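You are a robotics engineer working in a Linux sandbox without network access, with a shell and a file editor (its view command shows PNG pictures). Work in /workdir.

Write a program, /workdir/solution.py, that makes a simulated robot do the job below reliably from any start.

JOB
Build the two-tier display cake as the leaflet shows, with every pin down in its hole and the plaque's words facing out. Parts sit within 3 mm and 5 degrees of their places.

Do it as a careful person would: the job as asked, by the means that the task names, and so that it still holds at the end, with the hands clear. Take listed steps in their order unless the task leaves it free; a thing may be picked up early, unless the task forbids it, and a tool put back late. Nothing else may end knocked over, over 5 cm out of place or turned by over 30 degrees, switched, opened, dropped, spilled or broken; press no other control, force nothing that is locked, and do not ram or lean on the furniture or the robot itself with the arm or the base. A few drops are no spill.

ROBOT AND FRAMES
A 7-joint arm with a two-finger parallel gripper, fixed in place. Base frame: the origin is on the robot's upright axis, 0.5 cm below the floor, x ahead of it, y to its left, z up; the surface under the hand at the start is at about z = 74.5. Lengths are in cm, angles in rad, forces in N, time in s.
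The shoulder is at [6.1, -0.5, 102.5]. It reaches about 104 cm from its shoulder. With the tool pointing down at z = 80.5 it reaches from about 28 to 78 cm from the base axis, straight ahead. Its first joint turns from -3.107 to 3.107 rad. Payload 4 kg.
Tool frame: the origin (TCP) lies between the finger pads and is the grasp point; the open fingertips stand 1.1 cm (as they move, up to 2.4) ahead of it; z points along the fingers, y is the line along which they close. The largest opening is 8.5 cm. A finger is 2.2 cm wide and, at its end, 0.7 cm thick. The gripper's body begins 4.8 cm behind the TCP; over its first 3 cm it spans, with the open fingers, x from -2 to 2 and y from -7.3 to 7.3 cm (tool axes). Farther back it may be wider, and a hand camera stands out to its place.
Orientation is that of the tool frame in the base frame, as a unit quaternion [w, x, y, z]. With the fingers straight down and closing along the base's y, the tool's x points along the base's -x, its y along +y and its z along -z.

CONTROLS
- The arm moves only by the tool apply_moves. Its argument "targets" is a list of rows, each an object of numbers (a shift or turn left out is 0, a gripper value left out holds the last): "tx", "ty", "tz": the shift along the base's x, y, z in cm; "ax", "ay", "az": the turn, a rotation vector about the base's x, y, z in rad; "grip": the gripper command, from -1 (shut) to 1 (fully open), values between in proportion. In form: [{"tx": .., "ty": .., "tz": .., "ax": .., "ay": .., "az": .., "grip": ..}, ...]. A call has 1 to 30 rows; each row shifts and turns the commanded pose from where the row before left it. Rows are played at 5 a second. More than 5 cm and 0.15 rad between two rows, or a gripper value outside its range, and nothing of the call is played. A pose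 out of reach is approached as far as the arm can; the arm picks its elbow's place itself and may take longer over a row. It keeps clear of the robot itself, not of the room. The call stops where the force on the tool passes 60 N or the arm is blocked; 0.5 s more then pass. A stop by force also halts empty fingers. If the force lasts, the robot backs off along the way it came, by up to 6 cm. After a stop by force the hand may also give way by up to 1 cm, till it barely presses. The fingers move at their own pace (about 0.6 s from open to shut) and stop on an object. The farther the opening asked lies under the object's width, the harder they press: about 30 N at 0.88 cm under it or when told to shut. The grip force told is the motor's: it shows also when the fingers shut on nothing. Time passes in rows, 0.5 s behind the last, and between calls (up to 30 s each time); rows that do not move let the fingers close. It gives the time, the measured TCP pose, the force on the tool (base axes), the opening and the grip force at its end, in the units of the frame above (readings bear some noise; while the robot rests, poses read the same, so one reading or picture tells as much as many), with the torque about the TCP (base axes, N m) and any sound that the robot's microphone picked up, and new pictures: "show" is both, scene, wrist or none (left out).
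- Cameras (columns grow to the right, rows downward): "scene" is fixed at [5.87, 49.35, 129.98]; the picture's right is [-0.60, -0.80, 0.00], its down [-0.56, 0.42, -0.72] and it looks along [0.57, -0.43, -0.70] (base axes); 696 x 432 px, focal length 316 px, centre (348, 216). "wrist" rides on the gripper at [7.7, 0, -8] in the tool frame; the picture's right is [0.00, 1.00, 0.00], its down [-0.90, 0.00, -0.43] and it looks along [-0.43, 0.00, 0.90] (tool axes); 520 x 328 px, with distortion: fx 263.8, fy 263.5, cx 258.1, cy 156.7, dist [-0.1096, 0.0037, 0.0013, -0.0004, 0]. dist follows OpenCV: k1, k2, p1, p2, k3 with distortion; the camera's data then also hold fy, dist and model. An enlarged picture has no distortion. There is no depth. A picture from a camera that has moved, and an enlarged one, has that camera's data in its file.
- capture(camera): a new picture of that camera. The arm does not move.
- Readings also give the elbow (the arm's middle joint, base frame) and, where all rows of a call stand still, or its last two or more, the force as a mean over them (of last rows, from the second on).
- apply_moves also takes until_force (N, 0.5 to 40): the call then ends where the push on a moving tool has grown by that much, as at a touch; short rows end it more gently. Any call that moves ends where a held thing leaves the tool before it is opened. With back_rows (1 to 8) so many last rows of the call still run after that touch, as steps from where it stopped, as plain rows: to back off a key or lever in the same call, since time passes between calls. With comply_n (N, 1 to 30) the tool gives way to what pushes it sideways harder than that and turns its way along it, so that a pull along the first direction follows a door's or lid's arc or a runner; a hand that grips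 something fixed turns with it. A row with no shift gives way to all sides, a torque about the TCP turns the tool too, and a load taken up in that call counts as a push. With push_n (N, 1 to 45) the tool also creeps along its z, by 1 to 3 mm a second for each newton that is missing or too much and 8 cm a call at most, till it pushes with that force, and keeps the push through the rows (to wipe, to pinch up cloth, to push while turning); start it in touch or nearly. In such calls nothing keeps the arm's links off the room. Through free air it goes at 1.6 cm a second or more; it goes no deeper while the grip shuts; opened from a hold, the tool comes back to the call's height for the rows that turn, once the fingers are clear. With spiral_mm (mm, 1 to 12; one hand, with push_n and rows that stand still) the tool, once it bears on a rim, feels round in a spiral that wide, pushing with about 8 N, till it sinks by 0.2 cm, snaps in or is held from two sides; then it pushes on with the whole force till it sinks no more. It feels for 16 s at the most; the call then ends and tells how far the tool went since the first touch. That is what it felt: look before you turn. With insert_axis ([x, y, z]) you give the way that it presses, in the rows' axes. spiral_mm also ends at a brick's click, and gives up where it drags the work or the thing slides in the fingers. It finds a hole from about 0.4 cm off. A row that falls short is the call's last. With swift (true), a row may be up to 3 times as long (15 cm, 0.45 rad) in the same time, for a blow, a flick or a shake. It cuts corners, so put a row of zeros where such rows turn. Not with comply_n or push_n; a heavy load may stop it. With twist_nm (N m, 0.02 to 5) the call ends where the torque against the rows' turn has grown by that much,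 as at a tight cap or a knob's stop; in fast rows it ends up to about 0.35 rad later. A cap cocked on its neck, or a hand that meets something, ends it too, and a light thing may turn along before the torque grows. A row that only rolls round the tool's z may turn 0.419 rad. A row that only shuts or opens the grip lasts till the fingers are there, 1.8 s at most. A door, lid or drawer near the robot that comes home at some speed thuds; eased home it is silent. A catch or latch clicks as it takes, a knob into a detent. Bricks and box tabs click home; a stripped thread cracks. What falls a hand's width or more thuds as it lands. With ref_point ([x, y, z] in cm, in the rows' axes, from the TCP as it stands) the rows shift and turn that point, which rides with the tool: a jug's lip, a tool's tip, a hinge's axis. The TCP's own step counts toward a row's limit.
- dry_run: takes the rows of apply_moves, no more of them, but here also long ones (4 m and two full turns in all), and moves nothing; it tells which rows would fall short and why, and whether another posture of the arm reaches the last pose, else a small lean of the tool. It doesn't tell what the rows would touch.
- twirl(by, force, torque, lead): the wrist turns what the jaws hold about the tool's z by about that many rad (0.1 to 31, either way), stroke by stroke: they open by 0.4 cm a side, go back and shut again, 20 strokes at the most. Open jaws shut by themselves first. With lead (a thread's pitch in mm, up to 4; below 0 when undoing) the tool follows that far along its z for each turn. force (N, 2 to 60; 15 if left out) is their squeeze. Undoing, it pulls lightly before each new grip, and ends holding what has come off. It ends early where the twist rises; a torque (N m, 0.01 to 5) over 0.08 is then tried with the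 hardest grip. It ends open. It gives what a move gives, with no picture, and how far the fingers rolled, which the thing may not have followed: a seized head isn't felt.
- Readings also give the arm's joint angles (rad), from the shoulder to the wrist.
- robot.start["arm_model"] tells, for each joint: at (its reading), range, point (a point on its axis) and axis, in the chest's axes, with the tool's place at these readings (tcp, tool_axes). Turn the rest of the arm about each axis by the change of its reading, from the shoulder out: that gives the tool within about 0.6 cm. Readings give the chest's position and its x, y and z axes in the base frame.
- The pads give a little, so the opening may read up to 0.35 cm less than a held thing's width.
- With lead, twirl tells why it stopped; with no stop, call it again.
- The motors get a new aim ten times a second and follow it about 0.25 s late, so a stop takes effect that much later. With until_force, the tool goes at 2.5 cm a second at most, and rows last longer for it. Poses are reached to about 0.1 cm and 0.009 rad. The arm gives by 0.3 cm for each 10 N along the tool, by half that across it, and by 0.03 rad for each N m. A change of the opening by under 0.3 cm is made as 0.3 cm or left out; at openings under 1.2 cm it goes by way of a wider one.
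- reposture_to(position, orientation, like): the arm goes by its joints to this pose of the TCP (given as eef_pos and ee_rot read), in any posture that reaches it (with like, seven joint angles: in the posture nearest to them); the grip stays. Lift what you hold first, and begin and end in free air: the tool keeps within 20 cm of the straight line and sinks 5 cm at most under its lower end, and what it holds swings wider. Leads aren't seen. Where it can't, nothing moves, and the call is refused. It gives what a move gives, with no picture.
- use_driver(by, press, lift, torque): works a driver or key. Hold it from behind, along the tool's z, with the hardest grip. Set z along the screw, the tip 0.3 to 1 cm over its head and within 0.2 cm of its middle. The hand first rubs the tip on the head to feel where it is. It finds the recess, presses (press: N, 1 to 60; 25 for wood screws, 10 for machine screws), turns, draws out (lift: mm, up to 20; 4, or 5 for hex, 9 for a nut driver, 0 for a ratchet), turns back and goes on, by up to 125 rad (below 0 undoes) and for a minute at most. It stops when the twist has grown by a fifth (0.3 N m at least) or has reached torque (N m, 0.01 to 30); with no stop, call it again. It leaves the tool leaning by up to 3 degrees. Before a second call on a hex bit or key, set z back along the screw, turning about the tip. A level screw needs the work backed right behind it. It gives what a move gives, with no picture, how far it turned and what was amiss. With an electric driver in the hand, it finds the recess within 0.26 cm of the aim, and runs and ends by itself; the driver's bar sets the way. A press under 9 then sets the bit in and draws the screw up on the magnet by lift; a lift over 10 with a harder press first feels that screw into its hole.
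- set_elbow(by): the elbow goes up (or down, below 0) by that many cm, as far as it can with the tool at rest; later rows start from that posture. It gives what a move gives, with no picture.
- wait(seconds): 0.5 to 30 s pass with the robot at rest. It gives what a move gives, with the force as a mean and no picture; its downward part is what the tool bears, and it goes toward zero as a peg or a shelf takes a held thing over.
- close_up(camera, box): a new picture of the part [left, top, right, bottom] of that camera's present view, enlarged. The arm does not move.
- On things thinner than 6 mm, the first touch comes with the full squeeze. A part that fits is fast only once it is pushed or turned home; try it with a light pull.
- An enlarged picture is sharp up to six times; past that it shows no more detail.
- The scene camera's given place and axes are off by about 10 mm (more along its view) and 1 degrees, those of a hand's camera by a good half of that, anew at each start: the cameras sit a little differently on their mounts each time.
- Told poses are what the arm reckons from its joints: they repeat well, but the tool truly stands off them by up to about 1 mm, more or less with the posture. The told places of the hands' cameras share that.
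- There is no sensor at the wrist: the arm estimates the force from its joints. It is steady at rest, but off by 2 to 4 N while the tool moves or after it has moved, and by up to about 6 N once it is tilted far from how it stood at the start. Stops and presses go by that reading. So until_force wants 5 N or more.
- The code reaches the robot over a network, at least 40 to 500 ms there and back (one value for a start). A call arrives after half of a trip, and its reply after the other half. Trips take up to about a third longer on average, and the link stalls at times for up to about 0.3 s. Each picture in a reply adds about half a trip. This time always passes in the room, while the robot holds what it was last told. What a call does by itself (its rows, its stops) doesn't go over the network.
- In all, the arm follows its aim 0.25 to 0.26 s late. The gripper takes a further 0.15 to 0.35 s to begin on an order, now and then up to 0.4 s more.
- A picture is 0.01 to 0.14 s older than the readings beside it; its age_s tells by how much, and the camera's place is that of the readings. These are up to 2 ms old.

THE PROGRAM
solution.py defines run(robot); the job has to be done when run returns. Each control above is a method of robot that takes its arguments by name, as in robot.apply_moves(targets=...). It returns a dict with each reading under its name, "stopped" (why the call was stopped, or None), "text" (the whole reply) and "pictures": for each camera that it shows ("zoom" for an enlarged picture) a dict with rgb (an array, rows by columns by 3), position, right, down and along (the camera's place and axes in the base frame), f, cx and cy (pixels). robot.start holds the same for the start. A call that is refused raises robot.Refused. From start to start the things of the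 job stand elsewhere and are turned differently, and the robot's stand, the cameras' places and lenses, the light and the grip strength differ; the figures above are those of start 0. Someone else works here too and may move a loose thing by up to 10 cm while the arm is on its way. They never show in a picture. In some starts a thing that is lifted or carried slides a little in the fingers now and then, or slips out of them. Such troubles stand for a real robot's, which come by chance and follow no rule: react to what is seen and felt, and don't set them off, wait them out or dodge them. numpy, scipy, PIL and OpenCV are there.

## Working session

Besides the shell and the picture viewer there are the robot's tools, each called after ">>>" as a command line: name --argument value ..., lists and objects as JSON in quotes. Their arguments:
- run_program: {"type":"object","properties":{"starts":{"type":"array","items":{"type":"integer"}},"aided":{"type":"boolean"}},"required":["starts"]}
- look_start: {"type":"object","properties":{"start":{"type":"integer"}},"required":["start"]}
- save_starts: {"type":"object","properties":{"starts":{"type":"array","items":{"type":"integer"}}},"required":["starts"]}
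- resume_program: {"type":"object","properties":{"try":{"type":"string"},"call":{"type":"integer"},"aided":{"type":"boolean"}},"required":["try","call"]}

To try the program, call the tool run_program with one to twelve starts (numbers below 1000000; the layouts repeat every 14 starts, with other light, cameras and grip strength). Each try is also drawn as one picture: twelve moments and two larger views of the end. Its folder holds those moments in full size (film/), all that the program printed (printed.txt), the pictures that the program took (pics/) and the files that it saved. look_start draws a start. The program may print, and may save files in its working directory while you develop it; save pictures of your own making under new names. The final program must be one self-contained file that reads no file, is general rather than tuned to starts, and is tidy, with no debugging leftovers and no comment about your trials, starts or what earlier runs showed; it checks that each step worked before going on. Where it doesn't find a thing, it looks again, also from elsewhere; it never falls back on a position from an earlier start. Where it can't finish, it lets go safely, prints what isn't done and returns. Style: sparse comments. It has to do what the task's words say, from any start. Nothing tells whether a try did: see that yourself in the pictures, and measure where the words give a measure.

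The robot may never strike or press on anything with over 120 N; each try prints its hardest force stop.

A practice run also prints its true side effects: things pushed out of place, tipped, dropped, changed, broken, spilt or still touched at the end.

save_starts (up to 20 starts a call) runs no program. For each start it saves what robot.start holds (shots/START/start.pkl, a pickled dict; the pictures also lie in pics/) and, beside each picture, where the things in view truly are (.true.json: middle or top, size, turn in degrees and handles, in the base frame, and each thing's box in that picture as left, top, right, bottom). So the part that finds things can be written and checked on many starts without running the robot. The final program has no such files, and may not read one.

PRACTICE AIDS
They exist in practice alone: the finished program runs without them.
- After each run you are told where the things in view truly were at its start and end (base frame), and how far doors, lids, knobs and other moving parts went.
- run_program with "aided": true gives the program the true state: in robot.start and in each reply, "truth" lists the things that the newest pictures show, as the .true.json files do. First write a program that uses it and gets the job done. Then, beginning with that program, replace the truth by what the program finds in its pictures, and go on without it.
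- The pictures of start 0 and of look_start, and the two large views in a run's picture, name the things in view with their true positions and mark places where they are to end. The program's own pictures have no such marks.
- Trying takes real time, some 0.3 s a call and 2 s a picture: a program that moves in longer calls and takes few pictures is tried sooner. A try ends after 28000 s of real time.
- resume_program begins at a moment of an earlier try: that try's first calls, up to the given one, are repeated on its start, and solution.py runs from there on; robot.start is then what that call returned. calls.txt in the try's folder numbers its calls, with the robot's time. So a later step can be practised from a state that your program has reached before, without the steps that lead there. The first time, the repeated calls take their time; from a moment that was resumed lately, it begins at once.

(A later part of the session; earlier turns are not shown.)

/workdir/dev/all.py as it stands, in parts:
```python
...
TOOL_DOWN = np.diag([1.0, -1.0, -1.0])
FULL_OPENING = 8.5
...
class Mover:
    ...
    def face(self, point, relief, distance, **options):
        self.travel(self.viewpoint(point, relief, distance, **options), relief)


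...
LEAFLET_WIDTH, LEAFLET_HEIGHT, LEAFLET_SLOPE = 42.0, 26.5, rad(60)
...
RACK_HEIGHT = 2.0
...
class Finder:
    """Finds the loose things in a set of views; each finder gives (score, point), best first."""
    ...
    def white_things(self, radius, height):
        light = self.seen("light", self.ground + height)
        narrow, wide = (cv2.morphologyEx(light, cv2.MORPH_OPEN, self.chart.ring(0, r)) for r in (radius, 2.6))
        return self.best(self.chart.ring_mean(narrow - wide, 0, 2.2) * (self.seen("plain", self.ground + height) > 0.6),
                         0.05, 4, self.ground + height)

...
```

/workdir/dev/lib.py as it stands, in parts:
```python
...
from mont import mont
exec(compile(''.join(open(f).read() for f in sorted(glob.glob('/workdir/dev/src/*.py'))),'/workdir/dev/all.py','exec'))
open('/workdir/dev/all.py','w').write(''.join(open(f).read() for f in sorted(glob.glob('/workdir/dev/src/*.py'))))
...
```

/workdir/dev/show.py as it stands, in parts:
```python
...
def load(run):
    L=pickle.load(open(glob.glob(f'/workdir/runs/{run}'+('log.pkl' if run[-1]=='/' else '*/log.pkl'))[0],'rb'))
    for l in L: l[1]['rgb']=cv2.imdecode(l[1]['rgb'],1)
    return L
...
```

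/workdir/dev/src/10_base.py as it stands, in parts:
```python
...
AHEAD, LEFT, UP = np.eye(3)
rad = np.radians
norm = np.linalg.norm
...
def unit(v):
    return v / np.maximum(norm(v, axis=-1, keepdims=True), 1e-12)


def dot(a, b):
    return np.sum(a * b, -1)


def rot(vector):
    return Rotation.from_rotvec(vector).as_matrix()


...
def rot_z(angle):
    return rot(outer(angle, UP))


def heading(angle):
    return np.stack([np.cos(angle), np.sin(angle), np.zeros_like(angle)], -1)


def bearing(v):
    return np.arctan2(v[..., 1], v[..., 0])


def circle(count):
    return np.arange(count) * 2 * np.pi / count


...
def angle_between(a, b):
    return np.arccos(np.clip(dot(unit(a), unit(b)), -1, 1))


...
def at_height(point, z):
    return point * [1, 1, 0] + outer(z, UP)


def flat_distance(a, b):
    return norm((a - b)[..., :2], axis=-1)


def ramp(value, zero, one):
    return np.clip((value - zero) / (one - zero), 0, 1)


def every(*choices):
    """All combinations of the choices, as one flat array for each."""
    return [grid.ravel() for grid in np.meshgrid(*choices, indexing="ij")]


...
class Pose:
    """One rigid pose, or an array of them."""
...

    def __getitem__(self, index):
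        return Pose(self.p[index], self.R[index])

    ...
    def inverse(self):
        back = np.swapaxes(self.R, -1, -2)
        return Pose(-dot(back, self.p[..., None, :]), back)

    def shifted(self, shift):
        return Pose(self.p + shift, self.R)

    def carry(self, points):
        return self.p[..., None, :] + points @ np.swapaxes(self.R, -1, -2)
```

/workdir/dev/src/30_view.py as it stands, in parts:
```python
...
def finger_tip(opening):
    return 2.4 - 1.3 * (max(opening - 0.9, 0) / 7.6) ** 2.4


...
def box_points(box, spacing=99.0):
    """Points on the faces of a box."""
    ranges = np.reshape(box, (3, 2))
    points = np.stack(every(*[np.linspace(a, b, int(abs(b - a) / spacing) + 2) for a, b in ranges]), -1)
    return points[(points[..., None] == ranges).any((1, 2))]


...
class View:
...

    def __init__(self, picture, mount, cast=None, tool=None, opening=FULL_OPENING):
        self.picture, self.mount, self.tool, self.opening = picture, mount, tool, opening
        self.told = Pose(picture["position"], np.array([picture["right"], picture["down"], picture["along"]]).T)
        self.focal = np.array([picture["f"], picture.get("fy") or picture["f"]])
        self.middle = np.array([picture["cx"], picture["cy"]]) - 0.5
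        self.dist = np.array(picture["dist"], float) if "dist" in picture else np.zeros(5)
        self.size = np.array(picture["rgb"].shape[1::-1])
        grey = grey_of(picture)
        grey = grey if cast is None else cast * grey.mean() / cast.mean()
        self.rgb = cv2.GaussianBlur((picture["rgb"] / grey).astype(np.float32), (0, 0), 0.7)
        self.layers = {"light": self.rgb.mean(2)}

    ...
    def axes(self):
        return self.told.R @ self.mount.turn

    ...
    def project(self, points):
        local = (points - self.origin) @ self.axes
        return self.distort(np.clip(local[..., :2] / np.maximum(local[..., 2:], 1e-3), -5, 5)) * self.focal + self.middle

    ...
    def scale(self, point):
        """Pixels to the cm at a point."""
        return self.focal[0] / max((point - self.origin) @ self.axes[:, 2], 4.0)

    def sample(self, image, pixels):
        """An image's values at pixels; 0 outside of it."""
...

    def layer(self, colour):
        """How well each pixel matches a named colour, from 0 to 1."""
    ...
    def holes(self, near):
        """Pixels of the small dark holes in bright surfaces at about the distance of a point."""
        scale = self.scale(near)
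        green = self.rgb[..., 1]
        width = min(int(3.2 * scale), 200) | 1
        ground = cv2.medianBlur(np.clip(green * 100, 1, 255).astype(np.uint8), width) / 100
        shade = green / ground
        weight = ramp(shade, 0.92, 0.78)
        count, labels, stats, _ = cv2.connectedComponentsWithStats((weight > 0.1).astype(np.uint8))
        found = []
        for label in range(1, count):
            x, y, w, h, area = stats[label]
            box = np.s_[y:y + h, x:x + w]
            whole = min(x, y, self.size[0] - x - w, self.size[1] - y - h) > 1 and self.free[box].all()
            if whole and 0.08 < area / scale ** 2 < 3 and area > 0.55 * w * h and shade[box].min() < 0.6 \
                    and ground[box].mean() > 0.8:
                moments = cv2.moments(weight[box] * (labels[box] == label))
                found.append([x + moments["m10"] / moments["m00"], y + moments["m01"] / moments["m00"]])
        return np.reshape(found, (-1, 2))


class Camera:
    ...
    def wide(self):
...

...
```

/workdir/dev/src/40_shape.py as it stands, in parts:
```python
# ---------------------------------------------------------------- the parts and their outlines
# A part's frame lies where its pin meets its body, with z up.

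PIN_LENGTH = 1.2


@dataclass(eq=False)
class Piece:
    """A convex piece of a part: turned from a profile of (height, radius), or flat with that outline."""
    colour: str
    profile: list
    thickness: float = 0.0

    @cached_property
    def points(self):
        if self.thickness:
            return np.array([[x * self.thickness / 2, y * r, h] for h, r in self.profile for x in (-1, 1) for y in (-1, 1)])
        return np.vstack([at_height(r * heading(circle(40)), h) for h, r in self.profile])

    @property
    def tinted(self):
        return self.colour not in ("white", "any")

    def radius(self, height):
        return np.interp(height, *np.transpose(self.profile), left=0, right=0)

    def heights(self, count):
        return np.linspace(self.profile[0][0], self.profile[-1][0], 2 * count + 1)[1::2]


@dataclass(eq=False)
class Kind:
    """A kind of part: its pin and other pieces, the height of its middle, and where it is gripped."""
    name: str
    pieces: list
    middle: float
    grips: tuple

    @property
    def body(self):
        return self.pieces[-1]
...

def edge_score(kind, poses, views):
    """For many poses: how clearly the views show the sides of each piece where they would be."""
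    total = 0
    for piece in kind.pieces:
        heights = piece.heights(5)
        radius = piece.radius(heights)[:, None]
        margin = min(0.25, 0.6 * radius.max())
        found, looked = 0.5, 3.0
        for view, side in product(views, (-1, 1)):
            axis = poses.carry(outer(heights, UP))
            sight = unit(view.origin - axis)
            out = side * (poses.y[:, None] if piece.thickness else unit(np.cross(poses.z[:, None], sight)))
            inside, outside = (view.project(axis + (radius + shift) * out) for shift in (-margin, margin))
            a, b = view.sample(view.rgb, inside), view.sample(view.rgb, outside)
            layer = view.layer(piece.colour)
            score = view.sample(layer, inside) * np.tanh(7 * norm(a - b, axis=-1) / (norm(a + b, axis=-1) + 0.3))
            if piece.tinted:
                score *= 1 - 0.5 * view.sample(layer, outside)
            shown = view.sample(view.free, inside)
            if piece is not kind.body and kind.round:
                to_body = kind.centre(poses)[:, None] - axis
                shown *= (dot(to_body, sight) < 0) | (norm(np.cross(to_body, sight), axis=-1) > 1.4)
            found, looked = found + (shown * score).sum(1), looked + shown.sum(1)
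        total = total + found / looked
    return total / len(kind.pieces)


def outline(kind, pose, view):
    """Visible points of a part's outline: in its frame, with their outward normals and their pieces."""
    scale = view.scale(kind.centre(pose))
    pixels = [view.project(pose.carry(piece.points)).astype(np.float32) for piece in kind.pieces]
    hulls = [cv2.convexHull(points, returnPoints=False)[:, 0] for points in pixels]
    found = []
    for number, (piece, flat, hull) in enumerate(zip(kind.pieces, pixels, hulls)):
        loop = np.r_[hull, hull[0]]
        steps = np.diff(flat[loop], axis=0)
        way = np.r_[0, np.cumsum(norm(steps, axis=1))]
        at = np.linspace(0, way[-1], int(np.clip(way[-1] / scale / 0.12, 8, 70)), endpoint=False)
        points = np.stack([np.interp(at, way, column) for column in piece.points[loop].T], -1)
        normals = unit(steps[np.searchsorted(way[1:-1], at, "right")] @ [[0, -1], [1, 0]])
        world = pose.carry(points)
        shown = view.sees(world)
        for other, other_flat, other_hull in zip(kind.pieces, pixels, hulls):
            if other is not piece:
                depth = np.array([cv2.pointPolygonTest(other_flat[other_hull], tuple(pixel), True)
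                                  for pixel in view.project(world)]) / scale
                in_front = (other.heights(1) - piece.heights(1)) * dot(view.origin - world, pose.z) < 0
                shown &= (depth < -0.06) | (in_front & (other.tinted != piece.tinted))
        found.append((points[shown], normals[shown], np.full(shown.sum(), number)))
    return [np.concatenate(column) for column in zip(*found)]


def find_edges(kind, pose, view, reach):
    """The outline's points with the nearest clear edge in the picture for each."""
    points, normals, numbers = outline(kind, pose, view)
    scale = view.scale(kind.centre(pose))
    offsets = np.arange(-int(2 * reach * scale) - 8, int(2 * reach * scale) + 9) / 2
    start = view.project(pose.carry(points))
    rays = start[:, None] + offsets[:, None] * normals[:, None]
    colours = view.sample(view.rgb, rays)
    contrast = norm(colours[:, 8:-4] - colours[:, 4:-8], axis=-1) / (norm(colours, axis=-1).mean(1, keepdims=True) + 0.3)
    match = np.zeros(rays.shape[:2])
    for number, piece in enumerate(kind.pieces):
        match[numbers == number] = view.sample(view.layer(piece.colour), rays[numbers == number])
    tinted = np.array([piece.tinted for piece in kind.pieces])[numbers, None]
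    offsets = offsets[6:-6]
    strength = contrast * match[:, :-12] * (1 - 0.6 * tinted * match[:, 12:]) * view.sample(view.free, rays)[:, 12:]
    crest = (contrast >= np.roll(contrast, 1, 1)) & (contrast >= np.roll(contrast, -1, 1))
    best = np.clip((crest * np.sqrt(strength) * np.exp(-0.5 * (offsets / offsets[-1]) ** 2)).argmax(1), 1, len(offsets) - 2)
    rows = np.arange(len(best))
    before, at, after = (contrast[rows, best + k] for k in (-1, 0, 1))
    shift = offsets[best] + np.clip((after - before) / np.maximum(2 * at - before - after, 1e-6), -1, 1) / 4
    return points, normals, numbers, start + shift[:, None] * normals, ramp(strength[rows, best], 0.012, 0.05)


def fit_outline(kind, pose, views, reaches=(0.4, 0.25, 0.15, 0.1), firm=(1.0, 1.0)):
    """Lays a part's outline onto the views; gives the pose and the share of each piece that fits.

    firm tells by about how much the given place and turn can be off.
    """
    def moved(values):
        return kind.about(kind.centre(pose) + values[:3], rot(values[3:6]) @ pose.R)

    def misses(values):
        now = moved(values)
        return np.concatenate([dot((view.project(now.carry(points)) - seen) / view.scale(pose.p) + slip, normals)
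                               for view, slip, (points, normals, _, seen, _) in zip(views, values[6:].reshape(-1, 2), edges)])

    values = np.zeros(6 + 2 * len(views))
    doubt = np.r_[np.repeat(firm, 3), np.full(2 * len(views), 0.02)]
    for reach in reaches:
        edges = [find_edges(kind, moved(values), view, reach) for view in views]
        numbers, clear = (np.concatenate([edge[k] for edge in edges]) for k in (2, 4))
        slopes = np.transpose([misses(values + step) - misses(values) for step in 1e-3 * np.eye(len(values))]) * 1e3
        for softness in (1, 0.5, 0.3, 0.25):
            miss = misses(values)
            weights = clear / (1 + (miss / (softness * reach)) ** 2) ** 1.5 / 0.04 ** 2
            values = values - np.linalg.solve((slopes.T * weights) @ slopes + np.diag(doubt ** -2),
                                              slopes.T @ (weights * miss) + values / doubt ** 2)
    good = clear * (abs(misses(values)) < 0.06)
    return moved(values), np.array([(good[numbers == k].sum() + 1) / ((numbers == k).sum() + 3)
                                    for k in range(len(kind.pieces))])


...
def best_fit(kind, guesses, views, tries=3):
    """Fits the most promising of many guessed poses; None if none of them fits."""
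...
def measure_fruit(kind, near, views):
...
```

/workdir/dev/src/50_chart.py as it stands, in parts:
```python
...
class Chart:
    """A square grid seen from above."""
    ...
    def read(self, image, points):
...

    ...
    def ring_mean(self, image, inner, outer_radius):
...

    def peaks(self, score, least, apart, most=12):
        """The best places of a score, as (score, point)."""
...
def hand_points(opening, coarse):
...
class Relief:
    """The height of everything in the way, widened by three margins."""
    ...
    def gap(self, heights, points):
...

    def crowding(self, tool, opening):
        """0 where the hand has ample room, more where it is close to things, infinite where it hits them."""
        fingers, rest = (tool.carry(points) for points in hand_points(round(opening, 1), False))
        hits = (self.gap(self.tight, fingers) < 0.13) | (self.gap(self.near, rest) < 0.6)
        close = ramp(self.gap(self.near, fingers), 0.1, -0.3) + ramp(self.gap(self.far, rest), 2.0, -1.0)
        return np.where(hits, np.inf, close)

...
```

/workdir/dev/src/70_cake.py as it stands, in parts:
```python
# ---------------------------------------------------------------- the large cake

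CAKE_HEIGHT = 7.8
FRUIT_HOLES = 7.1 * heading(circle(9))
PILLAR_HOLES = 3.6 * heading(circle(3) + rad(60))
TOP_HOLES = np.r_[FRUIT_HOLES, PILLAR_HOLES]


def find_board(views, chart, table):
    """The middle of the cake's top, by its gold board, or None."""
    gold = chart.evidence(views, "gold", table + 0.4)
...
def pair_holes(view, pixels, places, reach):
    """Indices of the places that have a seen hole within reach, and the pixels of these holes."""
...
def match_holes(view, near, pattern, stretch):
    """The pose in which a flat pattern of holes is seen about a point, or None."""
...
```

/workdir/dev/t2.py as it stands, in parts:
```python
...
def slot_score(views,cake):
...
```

```bash
cd /workdir && python3 - <<'E'
def sub(p,a,b,c=1):
    p='dev/src/'+p; s=open(p).read(); assert a in s,(p,a); open(p,'w').write(s.replace(a,b) if c==0 else s.replace(a,b,c))
s=open('dev/src/40_shape.py').read()
head='''# ---------------------------------------------------------------- the parts
# A part's frame lies where its pin meets its body, with z up; the plaque's words face along x.

PIN_LENGTH = 1.2


@dataclass(eq=False)
class Piece:
    """A convex piece of a part: turned from a profile of (height, radius), or flat between faces at some x."""
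    colour: str
    profile: list
    faces: tuple = ()

    @cached_property
    def points(self):
        if self.faces:
            return np.array([[x, y, h] for h, r in self.profile for x in self.faces for y in (-r, r)])
        return np.vstack([at_height(r * heading(circle(40)), h) for h, r in self.profile])

    @property
    def tinted(self):
        return self.colour not in ("white", "any")

    def radius(self, height):
        return np.interp(height, *np.transpose(self.profile), left=0, right=0)

    def heights(self, count):
        return np.linspace(self.profile[0][0], self.profile[-1][0], 2 * count + 1)[1::2]


@dataclass
class Grip:
    """Ways to hold a part at one height.

    spots: where that place lies on the pads, from their tips and off their middle.
    angles, skews: in degrees, between the part's axis and the fingers, and between it and the pads.
    """
    height: float
    spots: list
    angles: range
    skews: tuple = (0,)
    cost: float = 0.0


@dataclass(eq=False)
class Kind:
    """A kind of part: pieces from the pin up, the height of its middle, and the tilts in which it rests."""
    name: str
    pieces: list
    middle: float
    rests: tuple
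    grips: list
    symmetry: int = 24
    front: Piece = None

    @property
    def body(self):
        return self.pieces[-1]

    @property
    def round(self):
        return self.middle < 1.4

    @cached_property
    def points(self):
        return np.vstack([piece.points for piece in self.pieces])

    @cached_property
    def reach(self):
        return norm(self.points - self.middle * UP, axis=1).max()

    def centre(self, pose):
        return pose.p + self.middle * pose.z

    def about(self, centre, turn):
        return Pose(centre - self.middle * turn[..., 2], turn)

    def shown(self, pose, view):
        from_front = self.front and (view.origin - pose.p) @ pose.x > 0
        return [self.pieces[0], self.front] if from_front else self.pieces

    def resting(self, ground, yaw, tilt):
        """Poses of the part on points of the ground."""
        turn = rot_z(yaw) @ rot(rad(tilt) * LEFT)
        lowest = ((self.points - self.middle * UP) @ rot(rad(tilt) * LEFT)[2]).min()
        return self.about(ground - lowest * UP, turn)


def fruit(name, colour, profile, middle, rests):
    return Kind(name, [THIN_PIN, Piece(colour, profile)], middle, rests, [
        Grip(middle, [(0.95, 0), (0.7, 0), (0.5, 0)], range(10, 56, 5)),
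        Grip(middle, [(0.95, 0), (0.6, 0)], range(-172, 180, 15), (0, -14, 14, -28, 28, -40, 40), 0.05)])


THIN_PIN = Piece("white", [(-PIN_LENGTH, 0.12), (-0.87, 0.2), (0, 0.2)])
BALL = [(1.25 + 1.35 * np.sin(a), 1.35 * np.cos(a)) for a in np.linspace(-1.35, 1.55, 21)]
BERRY = [(0.1, 0.4), (0.2, 0.79), (0.35, 1.03), (0.55, 1.23), (0.8, 1.33), (1.1, 1.345), (1.5, 1.3), (2.0, 1.12),
         (2.5, 0.88), (2.9, 0.66), (3.15, 0.36), (3.28, 0.1)]
STRAWBERRY = fruit("strawberry", "red", BERRY, 1.2, (110,))
GREEN_BALL = fruit("green melon ball", "green", BALL, 1.25, (60, 85, 111, 144, 180))
ORANGE_BALL = fruit("orange melon ball", "orange", BALL, 1.25, GREEN_BALL.rests)
PLAQUE = Kind("plaque", [Piece("white", [(-PIN_LENGTH, 1.98), (-0.85, 2.2), (0, 2.2)], (-0.15, 0.15)),
                         Piece("any", [(0, 3.6), (3.1, 3.6)], (-0.15, 0.15))],
              1.55, (), [Grip(2.0, [(1.2, 0)], range(-40, 41, 10))], 1, Piece("red", [(0, 3.58), (3.08, 3.58)], (0.16,)))
PILLAR = Kind("pillar", [Piece("white", [(-PIN_LENGTH, 0.26), (-0.83, 0.4), (0, 0.4)]),
                         Piece("white", [(0, 1.0), (0.3, 1.0), (0.65, 0.77)]),
                         Piece("white", [(0.65, 0.77), (3.85, 0.77)]),
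                         Piece("white", [(3.85, 0.77), (4.7, 1.0), (5.0, 1.0)])],
              2.5, (90,), [Grip(4.85, [(1.1, 0)], range(-40, 41, 10)),
                           Grip(2.3, [(0.65, 0), (0.4, 0.45)], range(45, 136, 15), cost=0.3),
                           Grip(2.3, [(0.65, 0), (0.4, -0.45)], range(-135, -44, 15), cost=0.3)])
CANDLE = Kind("candle", [THIN_PIN, Piece("white", [(0, 0.45), (0.5, 0.68), (0.6, 0.68)]),
                         Piece("blue", [(0.6, 0.37), (5.6, 0.37)])],
              3.1, (93,), [Grip(3.8, [(1.2, 0)], range(-40, 41, 10)),
                           Grip(2.8, [(0.36, 0), (0.2, 0.75)], range(45, 136, 15), cost=0.3),
                           Grip(2.8, [(0.36, 0), (0.2, -0.75)], range(-135, -44, 15), cost=0.3)])
SMALL_CAKE = Kind("small cake", [Piece("white", [(-PIN_LENGTH, 4.0), (0, 4.0)]), Piece("white", [(0, 5.8), (0.4, 5.8)]),
                                 Piece("pink", [(0.4, 5.2), (4.7, 5.2)]),
                                 Piece("any", [(4.7, 1.0), (6.3, 1.8), (8.6, 0.1)])],
                  4.7, (0,), [Grip(6.4, [(1.0, 0), (0.6, 0)], range(-45, 46, 15))], 3)


# ---------------------------------------------------------------- outlines of parts in pictures

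'''
s=head+s[s.index('def edge_score'):]
s=s.replace("piece.thickness","piece.faces")
s=s.replace('''    scale = view.scale(kind.centre(pose))
    pixels = [view.project(pose.carry(piece.points)).astype(np.float32) for piece in kind.pieces]''','''    scale, pieces = view.scale(kind.centre(pose)), kind.shown(pose, view)
    pixels = [view.project(pose.carry(piece.points)).astype(np.float32) for piece in pieces]''')
s=s.replace("zip(kind.pieces, pixels, hulls)","zip(pieces, pixels, hulls)")
s=s.replace('''    scale = view.scale(kind.centre(pose))
    offsets =''','''    scale, pieces = view.scale(kind.centre(pose)), kind.shown(pose, view)
    offsets =''')
s=s.replace("in enumerate(kind.pieces):\n        match","in enumerate(pieces):\n        match").replace("for piece in kind.pieces])[numbers, None]","for piece in pieces])[numbers, None]")
s=s.replace('''def fit_outline(kind, pose, views, reaches=(0.4, 0.25, 0.15, 0.1), firm=(1.0, 1.0)):
    """Lays a part's outline onto the views; gives the pose and the share of each piece that fits.

    firm tells by about how much the given place and turn can be off.
    """
    def moved(values):
        return kind.about(kind.centre(pose) + values[:3], rot(values[3:6]) @ pose.R)
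''','''def fit_outline(kind, pose, views, play=np.ones(6), axes=np.eye(3)):
    """Lays a part's outline onto the views; gives the pose and the share of each piece that fits.

    play tells by about how much the given pose can be off along and about the axes.
    """
    def moved(values):
        return kind.about(kind.centre(pose) + axes @ values[:3], rot(axes @ values[3:6]) @ pose.R)
''')
s=s.replace("np.r_[np.repeat(firm, 3), np.full","np.r_[play, np.full").replace("for reach in reaches:","for reach in (0.4, 0.25, 0.15, 0.1):")
s=s.replace('''    return total / len(kind.pieces)

''','''    return total / len(kind.pieces) + (print_score(kind.front, poses, views) if kind.front else 0)


def print_score(face, poses, views):
    """For many poses: how well the border of a printed face shows from the front, and only from there."""
    corners = face.points[[0, 1, 3, 2]]
    border = np.vstack([np.linspace(a, b, 5, endpoint=False) for a, b in zip(corners, np.roll(corners, 1, 0))])
    outward = (border - corners.mean(0)) / (corners.max(0) - corners.mean(0) + 1e-6)
    total = 0
    for view in views:
        inside, outside = (view.sample(view.layer(face.colour), view.project(poses.carry(border + shift * outward))).mean(1)
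                           for shift in (-0.4, 0.4))
        facing = dot(unit(view.origin - poses.p), poses.x)
        total = total + np.clip(3 * facing, -1, 1) * (inside - outside)
    return total

''')
open('dev/src/40_shape.py','w').write(s)
sub('30_view.py','ground[box].mean() > 0.8','ground[box].mean() > 0.62')
sub('30_view.py','''    def __init__(self, picture, mount, cast=None, tool=None, opening=FULL_OPENING):
        self.picture, self.mount, self.tool, self.opening = picture, mount, tool, opening
''','''    def __init__(self, picture, mount, cast=None, opening=FULL_OPENING):
        self.picture, self.mount, self.tool, self.opening = picture, mount, None, opening
''')
sub('50_chart.py','''    def crowding(self, tool, opening):
        """0 where the hand has ample room, more where it is close to things, infinite where it hits them."""
        fingers, rest = (tool.carry(points) for points in hand_points(round(opening, 1), False))
''','''    def crowding(self, tool, width, room):
        """0 where a closing hand has ample room, more where it is close to things, infinite where it hits them."""
        fingers, rest = hand_points(round(width + room, 1), False)
        shut = hand_points(round(width, 1), False)[0]
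        fingers, rest = tool.carry(np.r_[fingers, shut[shut[:, 2] == shut[:, 2].max()]]), tool.carry(rest)
''')
sub('50_chart.py',"fingers) < 0.13)","fingers) < 0.1)")
sub('50_chart.py',"ramp(self.gap(self.near, fingers), 0.1, -0.3)","ramp(self.gap(self.near, fingers), 0.25, -0.3)")
sub('70_cake.py','''TOP_HOLES = np.r_[FRUIT_HOLES, PILLAR_HOLES]
''','''TOP_HOLES = np.r_[FRUIT_HOLES, PILLAR_HOLES]
SLOT = np.array([10.85, 0, 1.6 - CAKE_HEIGHT])
UPPER_TIER = 5.0 * UP
CANDLE_HOLES = at_height(3.7 * heading(circle(6) + rad(30)), SMALL_CAKE.middle)
''')
sub('70_cake.py','''the large cake

''','''the cakes
# The large cake's frame lies at the middle of its top, with x toward the plaque's slot.

''')
open('dev/src/70_cake.py','a').write('''def slot_score(view, slot):
    """How much darker than its frame a view shows the slot at a pose."""
    def light(across, along=np.arange(-1.8, 1.9, 0.3)):
        return view.sample(view.rgb[..., 0], view.project(slot.carry(np.stack(every(across, along, [0]), -1)))).mean()

    inside = [-0.2, 0, 0.2]
    return 1 - (light(inside) + 0.01) / (min(light([-0.6]), light([0.6]), light(inside, [-2.8, 2.8])) + 0.01)


def seen_holes(view, places, reach):
    """The places that show as holes in a view, each as (view, place, pixel)."""
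    index, pixels = pair_holes(view, view.holes(places.mean(0)), places, reach) if len(places) else ([], [])
    return [(view, places[k], pixel) for k, pixel in zip(index, pixels)]


def fit_marks(marks, pivot, play, axes=np.eye(3)):
    """The move about a pivot that brings places onto their pixels, and how far each then misses."""
    def move(values):
        turn = rot(axes @ values[3:])
        return Pose(pivot + axes @ values[:3] - turn @ pivot, turn)

    def misses(values):
        places = move(values).carry(np.array([place for _, place, _ in marks]))
        return np.array([(view.project(place) - pixel) / view.scale(place) for place, (view, _, pixel) in zip(places, marks)])

    values = play * least_squares(lambda x: np.r_[misses(x * play).ravel() / 0.04, x], np.zeros(6), loss="soft_l1").x
    return move(values), norm(misses(values), axis=1)


''')
E
cat > dev/src/74_measure.py <<'E'
# ---------------------------------------------------------------- measuring parts

def refit(kind, pose, views, play, axes=np.eye(3)):
    """A part's pose as the views show it, if that is close to a given pose; else None."""
    if kind is SMALL_CAKE:
        marks = [mark for view in views for mark in seen_holes(view, pose.carry(CANDLE_HOLES), 1.2)]
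        if len(marks) < 2:
            return None
        move, misses = fit_marks(marks, pose.p + kind.grips[0].height * pose.z, np.array(play), axes)
        return move @ pose if np.median(misses) < 0.15 else None
    pose, shares = fit_outline(kind, pose, views, play, axes)
    return pose if shares[1:].mean() > 0.45 else None


def square(middle, half, step):
    return middle + np.stack(every(*[np.arange(-half, half + 0.01, step)] * 2, [0]), -1)


def measure(kind, near, ground, views):
    """The pose of a part whose middle is near a point above a ground's height, or None."""
    if kind.round:
        return measure_fruit(kind, near, views)
    if kind is SMALL_CAKE:
        top = next(filter(None, (match_holes(view, near, CANDLE_HOLES, 0.08) for view in views)), None)
        return top and refit(kind, kind.about(top.p, top.R), views, [1, 1, 0.3, 0.02, 0.02, 1])
    if near[2] - ground > 1.25 and kind is PLAQUE:
        guesses = [kind.about(square(near, 2.0, 0.25)[:, None], rot_z(circle(72)))]
    elif near[2] - ground > 1.25:
        guesses = [kind.about(square(near, 1.3, 0.1), np.eye(3))]
    else:
        guesses = [kind.resting(square(at_height(near, ground), 2.4, 0.3)[:, None], circle(48), tilt)
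                   for tilt in kind.rests or (-90, 90)]
    return best_fit(kind, Pose.gather(guesses), views)


E
cat > dev/src/76_scene.py <<'E'
# ---------------------------------------------------------------- what is known of the table

@dataclass(eq=False)
class Part:
    """A loose part; until it is measured, only the place of its middle is known."""
    kind: Kind
    pose: Pose
    measured: bool = False
    failures: int = 0

    @property
    def centre(self):
        return self.kind.centre(self.pose)


@dataclass(eq=False)
class Seat:
    """A part's place, in the large cake's frame."""
    kind: Kind
    place: np.ndarray
    filled: bool = False


def leaflet_steps():
    places = {PLAQUE: [SLOT], STRAWBERRY: FRUIT_HOLES[0::3], GREEN_BALL: FRUIT_HOLES[1::3],
              ORANGE_BALL: FRUIT_HOLES[2::3], PILLAR: PILLAR_HOLES, SMALL_CAKE: [UPPER_TIER],
              CANDLE: UPPER_TIER + CANDLE_HOLES}
    return [Seat(kind, place) for kind in places for place in places[kind]]


class Scene:
    """The large cake with its seats, the loose parts, and what else stands on the table."""

    def __init__(self, cake, leaflet):
        self.cake, self.leaflet, self.table = cake, leaflet, cake.p[2] - CAKE_HEIGHT
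        self.chart = Chart(cake.p, 72)
        self.seats, self.loose, self.false_finds = leaflet_steps(), [], []
        self.racks = self.furniture = np.zeros(self.chart.points.shape[:2], np.float32)
        self.bare, self.known_top = self.racks > 0, [cake.p]

    def pose_of(self, seat):
        return self.cake @ Pose(seat.place)

    def ground(self, point):
        from_cake = flat_distance(point, self.cake.p)
        return self.table + (CAKE_HEIGHT if from_cake < 9 else 0.4 if from_cake < 12 else self.chart.read(self.racks, point))

    def take_stock(self, views):
        """Lists the furniture and the missing parts anew from a survey."""
        finder = Finder(views, self.chart, self.cake.p, self.leaflet)
        searches = {PLAQUE: (finder.standing_plaques, finder.lying_plaques),
                    STRAWBERRY: (lambda: finder.fruit("red"),),
                    GREEN_BALL: (lambda: finder.fruit("green"),),
                    ORANGE_BALL: (lambda: finder.fruit("bright orange"), lambda: finder.fruit("orange")),
                    PILLAR: (finder.standing_pillars, lambda: finder.white_things(0.6, 1.0)),
                    SMALL_CAKE: (finder.small_cakes,),
                    CANDLE: (finder.standing_candles, finder.lying_candles)}
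        self.loose = [part for kind in searches for part in self.choose(kind, searches[kind])]
        self.known_top += [part.centre for part in self.loose if part.kind is not PILLAR]
        self.bare, self.racks = finder.bare > 0.6, RACK_HEIGHT * finder.racks
        self.furniture = np.maximum(self.racks, 9.0 * (self.chart.ring_mean(finder.on_table, 0, 8) < 0.01))
        if self.leaflet is not None:
            behind, aside, _ = self.leaflet.inverse().carry(self.chart.points).transpose(2, 0, 1)
            slope = np.minimum((behind + 0.2) * np.tan(LEAFLET_SLOPE), LEAFLET_HEIGHT)
            self.furniture = np.maximum(self.furniture, slope * (abs(aside) < LEAFLET_WIDTH / 2 + 0.6) * (behind < 22))

    def choose(self, kind, searches):
        """The likeliest finds of a kind, as many as there are empty seats for it."""
        def trust(find):
            rank, score, point = find
            return min(score, 0.9) - rank - 0.7 * sum(k is kind and flat_distance(point, p) < 2.5 for k, p in self.false_finds)

        seats = [seat for seat in self.seats if seat.kind is kind]
        taken = [self.pose_of(seat).p for seat in seats if seat.filled]
        finds = [(rank, *find) for rank, search in enumerate(searches) if len(taken) < len(seats) for find in search()]
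        for _, _, point in sorted(finds, key=trust, reverse=True):
            if len(taken) < len(seats) and all(flat_distance(point, other) > 1.6 for other in taken):
                taken.append(point)
                yield Part(kind, kind.about(point, np.eye(3)))

    def heights(self, without=None):
        chart, heights = self.chart, (self.table + self.furniture).astype(np.float32)

        def stamp(points):
            corners = cv2.convexHull(np.rint(16 * (points - chart.corner)[:, 1::-1] / chart.STEP).astype(np.int32))
            covered = cv2.fillConvexPoly(np.zeros(heights.shape, np.uint8), corners, 1, shift=4) > 0
            heights[covered] = np.maximum(heights[covered], points[:, 2].max())

        for radius, z in ((12.0, 0.4), (9.5, 1.3), (9.1, CAKE_HEIGHT)):
            stamp(at_height(self.cake.p + radius * heading(circle(60)), self.table + z))
        stamp(self.cake.carry(SLOT + box_points([-0.8, 0.8, -3, 3, -1, 0])))
        for part in self.loose + [Part(seat.kind, self.pose_of(seat), True) for seat in self.seats if seat.filled]:
            standing = part.kind in (PILLAR, CANDLE, SMALL_CAKE) and part.centre[2] > self.ground(part.centre) + 2
            if part is without:
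                continue
            if part.measured or standing:
                for piece in part.kind.pieces:
                    stamp(part.pose.carry(piece.points))
            else:
                stamp(part.centre + 1.6 * UP + part.kind.reach * heading(circle(24)))
        return heights

    def relief(self, without=None):
        return Relief(self.chart, self.heights(without))

    def open_spots(self, without, shoulder):
        """The roomiest places on the table that the arm reaches well."""
        chart, heights = self.chart, self.heights(without) - self.table

        def distance_in(area):
            return chart.STEP * cv2.distanceTransform(area.astype(np.uint8), cv2.DIST_L2, 5)

        hull = cv2.convexHull(((np.array(self.known_top) - chart.corner)[:, 1::-1] / chart.STEP).astype(np.int32))
        top = cv2.fillConvexPoly(np.zeros(heights.shape, np.uint8), hull, 1)
        free = distance_in((heights < 0.2) & (chart.ring_mean(self.bare.astype(np.float32), 0, 1.5) > 0.3))
        score = (np.minimum(free, 8) + 0.4 * np.minimum(distance_in(heights < 4), 20) + 0.5 * np.minimum(distance_in(top), 5)
                 - 0.5 * np.maximum(abs(flat_distance(chart.points, shoulder) - 52) - 8, 0))
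        return [at_height(point, self.table) for _, point in chart.peaks(score * top * (free > 3.6), 0, 8, 6)]


E
cat > dev/src/80_plan.py <<'E'
# ---------------------------------------------------------------- choosing grasps

STEEPEST_LEAN = rad(66)
RELEASE_ROOM = 0.8
HOP_COST = 2.0


@dataclass
class Grasp:
    """The tool's pose in a part's frame, the part's width there, and a cost; or arrays of these."""
    tool: Pose
    width: np.ndarray
    cost: np.ndarray = 0.0

    def __getitem__(self, index):
        return Grasp(self.tool[index], np.asarray(self.width)[index], np.asarray(self.cost)[index])


@lru_cache(maxsize=None)
def grasps_of(kind):
    found = []
    for grip in kind.grips:
        sides = circle(2) if kind is PLAQUE else circle(24)[:24 // kind.symmetry]
        for (depth, off), angle, skew, side in product(grip.spots, rad(grip.angles), rad(grip.skews), sides):
            tool = Pose(grip.height * UP, rot_z(side) @ rot(skew * AHEAD) @ rot(angle * LEFT) @ TOOL_DOWN)
            width = 2 * max(piece.radius(grip.height) for piece in kind.pieces)
            if kind.round:
                across = (kind.body.points - tool.p) @ tool.R
                ends = across[[across[:, 1].argmin(), across[:, 1].argmax()]]
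                tool = tool.shifted(tool.R @ np.r_[ends.mean(0)[:2], ends[:, 2].max()])
                width = np.ptp(ends[:, 1])
            pin_meets_finger = abs(skew) > rad(30) and abs(np.sin(angle)) < 0.9
            if not pin_meets_finger:
                found.append((tool.shifted((depth - finger_tip(width)) * tool.z + off * tool.x), round(width, 1),
                              grip.cost + abs(skew) + 0.7 * max(1 - depth, 0) + abs(off)))
    tools, widths, costs = zip(*found)
    return Grasp(Pose.gather(tools), np.array(widths), np.array(costs))


@dataclass
class Plan:
    """How to take a part, and either the seat it goes into or where it is put down for a new grasp."""
    cost: float
    tool: Pose = None
    grasp: Grasp = None
    room: float = 0.0
    seat: Seat = None
    rest: Pose = None


def cheapest(plans):
    return min(plans, key=lambda plan: plan.cost, default=Plan(np.inf))


class Planner:
    """Weighs the ways of handling one part among everything else on the table."""

    def __init__(self, kinematics, scene, part):
        self.kin, self.scene, self.part, self.kind = kinematics, scene, part, part.kind
        self.relief = scene.relief(without=part)

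    def access(self, poses, grasps, room):
        """For poses of the part and grasps: the least cost over the part's symmetric turns, and its pose so turned."""
        turned = poses[:, None] @ Pose(R=rot_z(circle(self.kind.symmetry)))
        up = turned.R[..., 2, :]
        lean, slant = np.arccos(np.clip(-up @ grasps.tool.z.T, -1, 1)), abs(up @ grasps.tool.y.T)
        cost = np.full(lean.shape, np.inf)
        for width in np.unique(grasps.width):
            options = np.argwhere((lean < STEEPEST_LEAN) & (slant < 0.27) & (grasps.width == width))
            for first in range(0, len(options), 1000):
                i, j, k = options[first:first + 1000].T
                tools = turned[i, j] @ grasps.tool[k]
                slack = np.minimum(self.kin.slack(tools), self.kin.slack(tools.shifted(8 * UP)))
                reached = slack > 0.03
                cost[i[reached], j[reached], k[reached]] = (ramp(slack[reached], 0.3, 0)
                                                            + 0.6 * self.relief.crowding(tools[reached], width, room))
        cost += 0.6 * lean ** 2 + 2.5 * slant
        return cost.min(1), turned[np.arange(len(cost))[:, None], cost.argmin(1)]

    def seating(self, seats, grasps):
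        """As access, for seats. A fruit may be let go with its pin most of the way in, and has to show that pin."""
        poses = Pose.gather([self.scene.pose_of(seat) for seat in seats])
        cost, turned = self.access(poses.shifted(0.45 * self.kind.round * UP), grasps, RELEASE_ROOM)
        if self.kind.round:
            pin_angle = np.arcsin(-grasps.tool.x[:, 2])
            cost = cost + 0.5 * ramp(pin_angle, rad(25), rad(5)) + 3 * ramp(pin_angle, rad(9), 0)
        return cost, turned

    def rests(self, spot):
        return Pose.gather([self.kind.resting(spot, circle(12), tilt) for tilt in self.kind.rests])

    def spots(self):
        return self.scene.open_spots(self.part, self.kin.shoulder) if self.kind.rests else []

    def plan(self, seats):
        """The best way to take the part on toward one of the seats, or just out of the way if there are none."""
        kind, grasps, pose = self.kind, grasps_of(self.kind), self.part.pose
        if kind.symmetry == 24:
            pose = Pose(pose.p, rot_z(bearing(pose.z)) @ rot(angle_between(pose.z, UP) * LEFT))
        (wide, wide_pose), (narrow, narrow_pose) = (self.access(pose[None], grasps, room) for room in (1.3, 0.6))
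        taking = np.minimum(wide[0], narrow[0] + 0.5) + grasps.cost

        def with_grasp(k, further_cost, **goal):
            turned, room = (wide_pose, 1.3) if wide[0, k] < narrow[0, k] + 0.5 else (narrow_pose, 0.6)
            return Plan(taking[k] + further_cost, turned[0, k] @ grasps.tool[k], grasps[k], room, **goal)

        final = np.flatnonzero((abs(grasps.tool.y[:, 2]) < 0.01) & (grasps.tool.z[:, 2] < -0.45))
        seating = self.seating(seats, grasps[final])[0] if seats else np.full((1, len(final)), np.inf)
        best = cheapest(with_grasp(k, cost, seat=seat) for seat, costs in zip(seats, seating) for k, cost in zip(final, costs))
        usable = np.array([k for k in np.argsort(taking)[:120] if taking[k] < np.inf], int)
        for number, spot in enumerate(self.spots() if len(usable) else []):
            if best.cost < HOP_COST + 2.0 + 0.7 * number:
                break
            rests = self.rests(spot)
            onward = (self.access(rests, grasps[final], 1.3)[0] + grasps.cost[final] + seating.min(0)).min(1)
            onward = np.minimum(onward, 7.0) + 0.7 * angle_between(rests.z, UP) + 0.01 * flat_distance(spot, pose.p)
            onward += 5 * (flat_distance(spot, pose.p) < 4) * (rests.z @ pose.z > 0.9)
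            further = HOP_COST + self.access(rests, grasps[usable], RELEASE_ROOM)[0] + onward[:, None]
            i, k = np.unravel_index(np.argmin(further + taking[usable]), further.shape)
            best = cheapest([best, with_grasp(usable[k], further[i, k], rest=rests[i])])
        return best

    def put_down(self, grasp, first_choice):
        """A pose in which the held part can be set down, or None."""
        for rests in [first_choice[None]] + [self.rests(spot) for spot in self.spots()]:
            cost, turned = self.access(rests.shifted(0.15 * UP), grasp[None], RELEASE_ROOM)
            if cost.min() < np.inf:
                return turned[np.argmin(cost[:, 0] + angle_between(rests.z, UP)), 0]
        return None


E
python3 - <<'E'
p='/workdir/dev/src/10_base.py'; s=open(p).read()
s=s.replace('''    def __getitem__(self, index):''','''    @staticmethod
    def gather(poses):
        return Pose(np.vstack([pose.p.reshape(-1, 3) for pose in poses]),
                    np.vstack([pose.R.reshape(-1, 3, 3) for pose in poses]))

    def __getitem__(self, index):''')
open(p,'w').write(s)
E
python3 - <<'E'
import json,glob
d=json.load(open('/workdir/shots/0/pics/000_scene.true.json')) if glob.glob('/workdir/shots/0/pics/000_scene.true.json') else print(glob.glob('/workdir/shots/0/*/*'))
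print([x for x in (d if isinstance(d,list) else d['things']) if 'ball' in x['name'] or 'straw' in x['name'] or 'candle' in x['name']][:5])
E
```

```text
[{'name': 'wax strawberry', 'centre': [48.2, 36.3, 75.8], 'size': [2.6, 2.6, 4.5], 'yaw': 117.0, 'tilt': 110, 'foot_top_z': [73.3, 78.3], 'box': [263, 255, 284, 268]}, {'name': 'green melon ball', 'centre': [33.0, 44.6, 76.0], 'size': [2.7, 2.7, 3.8], 'yaw': -68.0, 'tilt': 111, 'foot_top_z': [73.6, 78.5], 'box': [260, 332, 282, 349]}, {'name': 'orange melon ball', 'centre': [33.9, 56.9, 75.7], 'size': [2.7, 2.7, 3.8], 'yaw': -174.0, 'tilt': 85, 'foot_top_z': [73.9, 77.5], 'box': [186, 370, 208, 394]}, {'name': 'wax strawberry', 'centre': [54.6, 56.0, 75.8], 'size': [2.6, 2.6, 4.5], 'yaw': 171.0, 'tilt': 110, 'foot_top_z': [73.3, 78.3], 'box': [156, 280, 181, 295]}, {'name': 'green melon ball', 'centre': [67.1, 45.4, 76.0], 'size': [2.7, 2.7, 3.8], 'yaw': -117.0, 'tilt': 111, 'foot_top_z': [73.6, 78.5], 'box': [193, 220, 206, 236]}]
```

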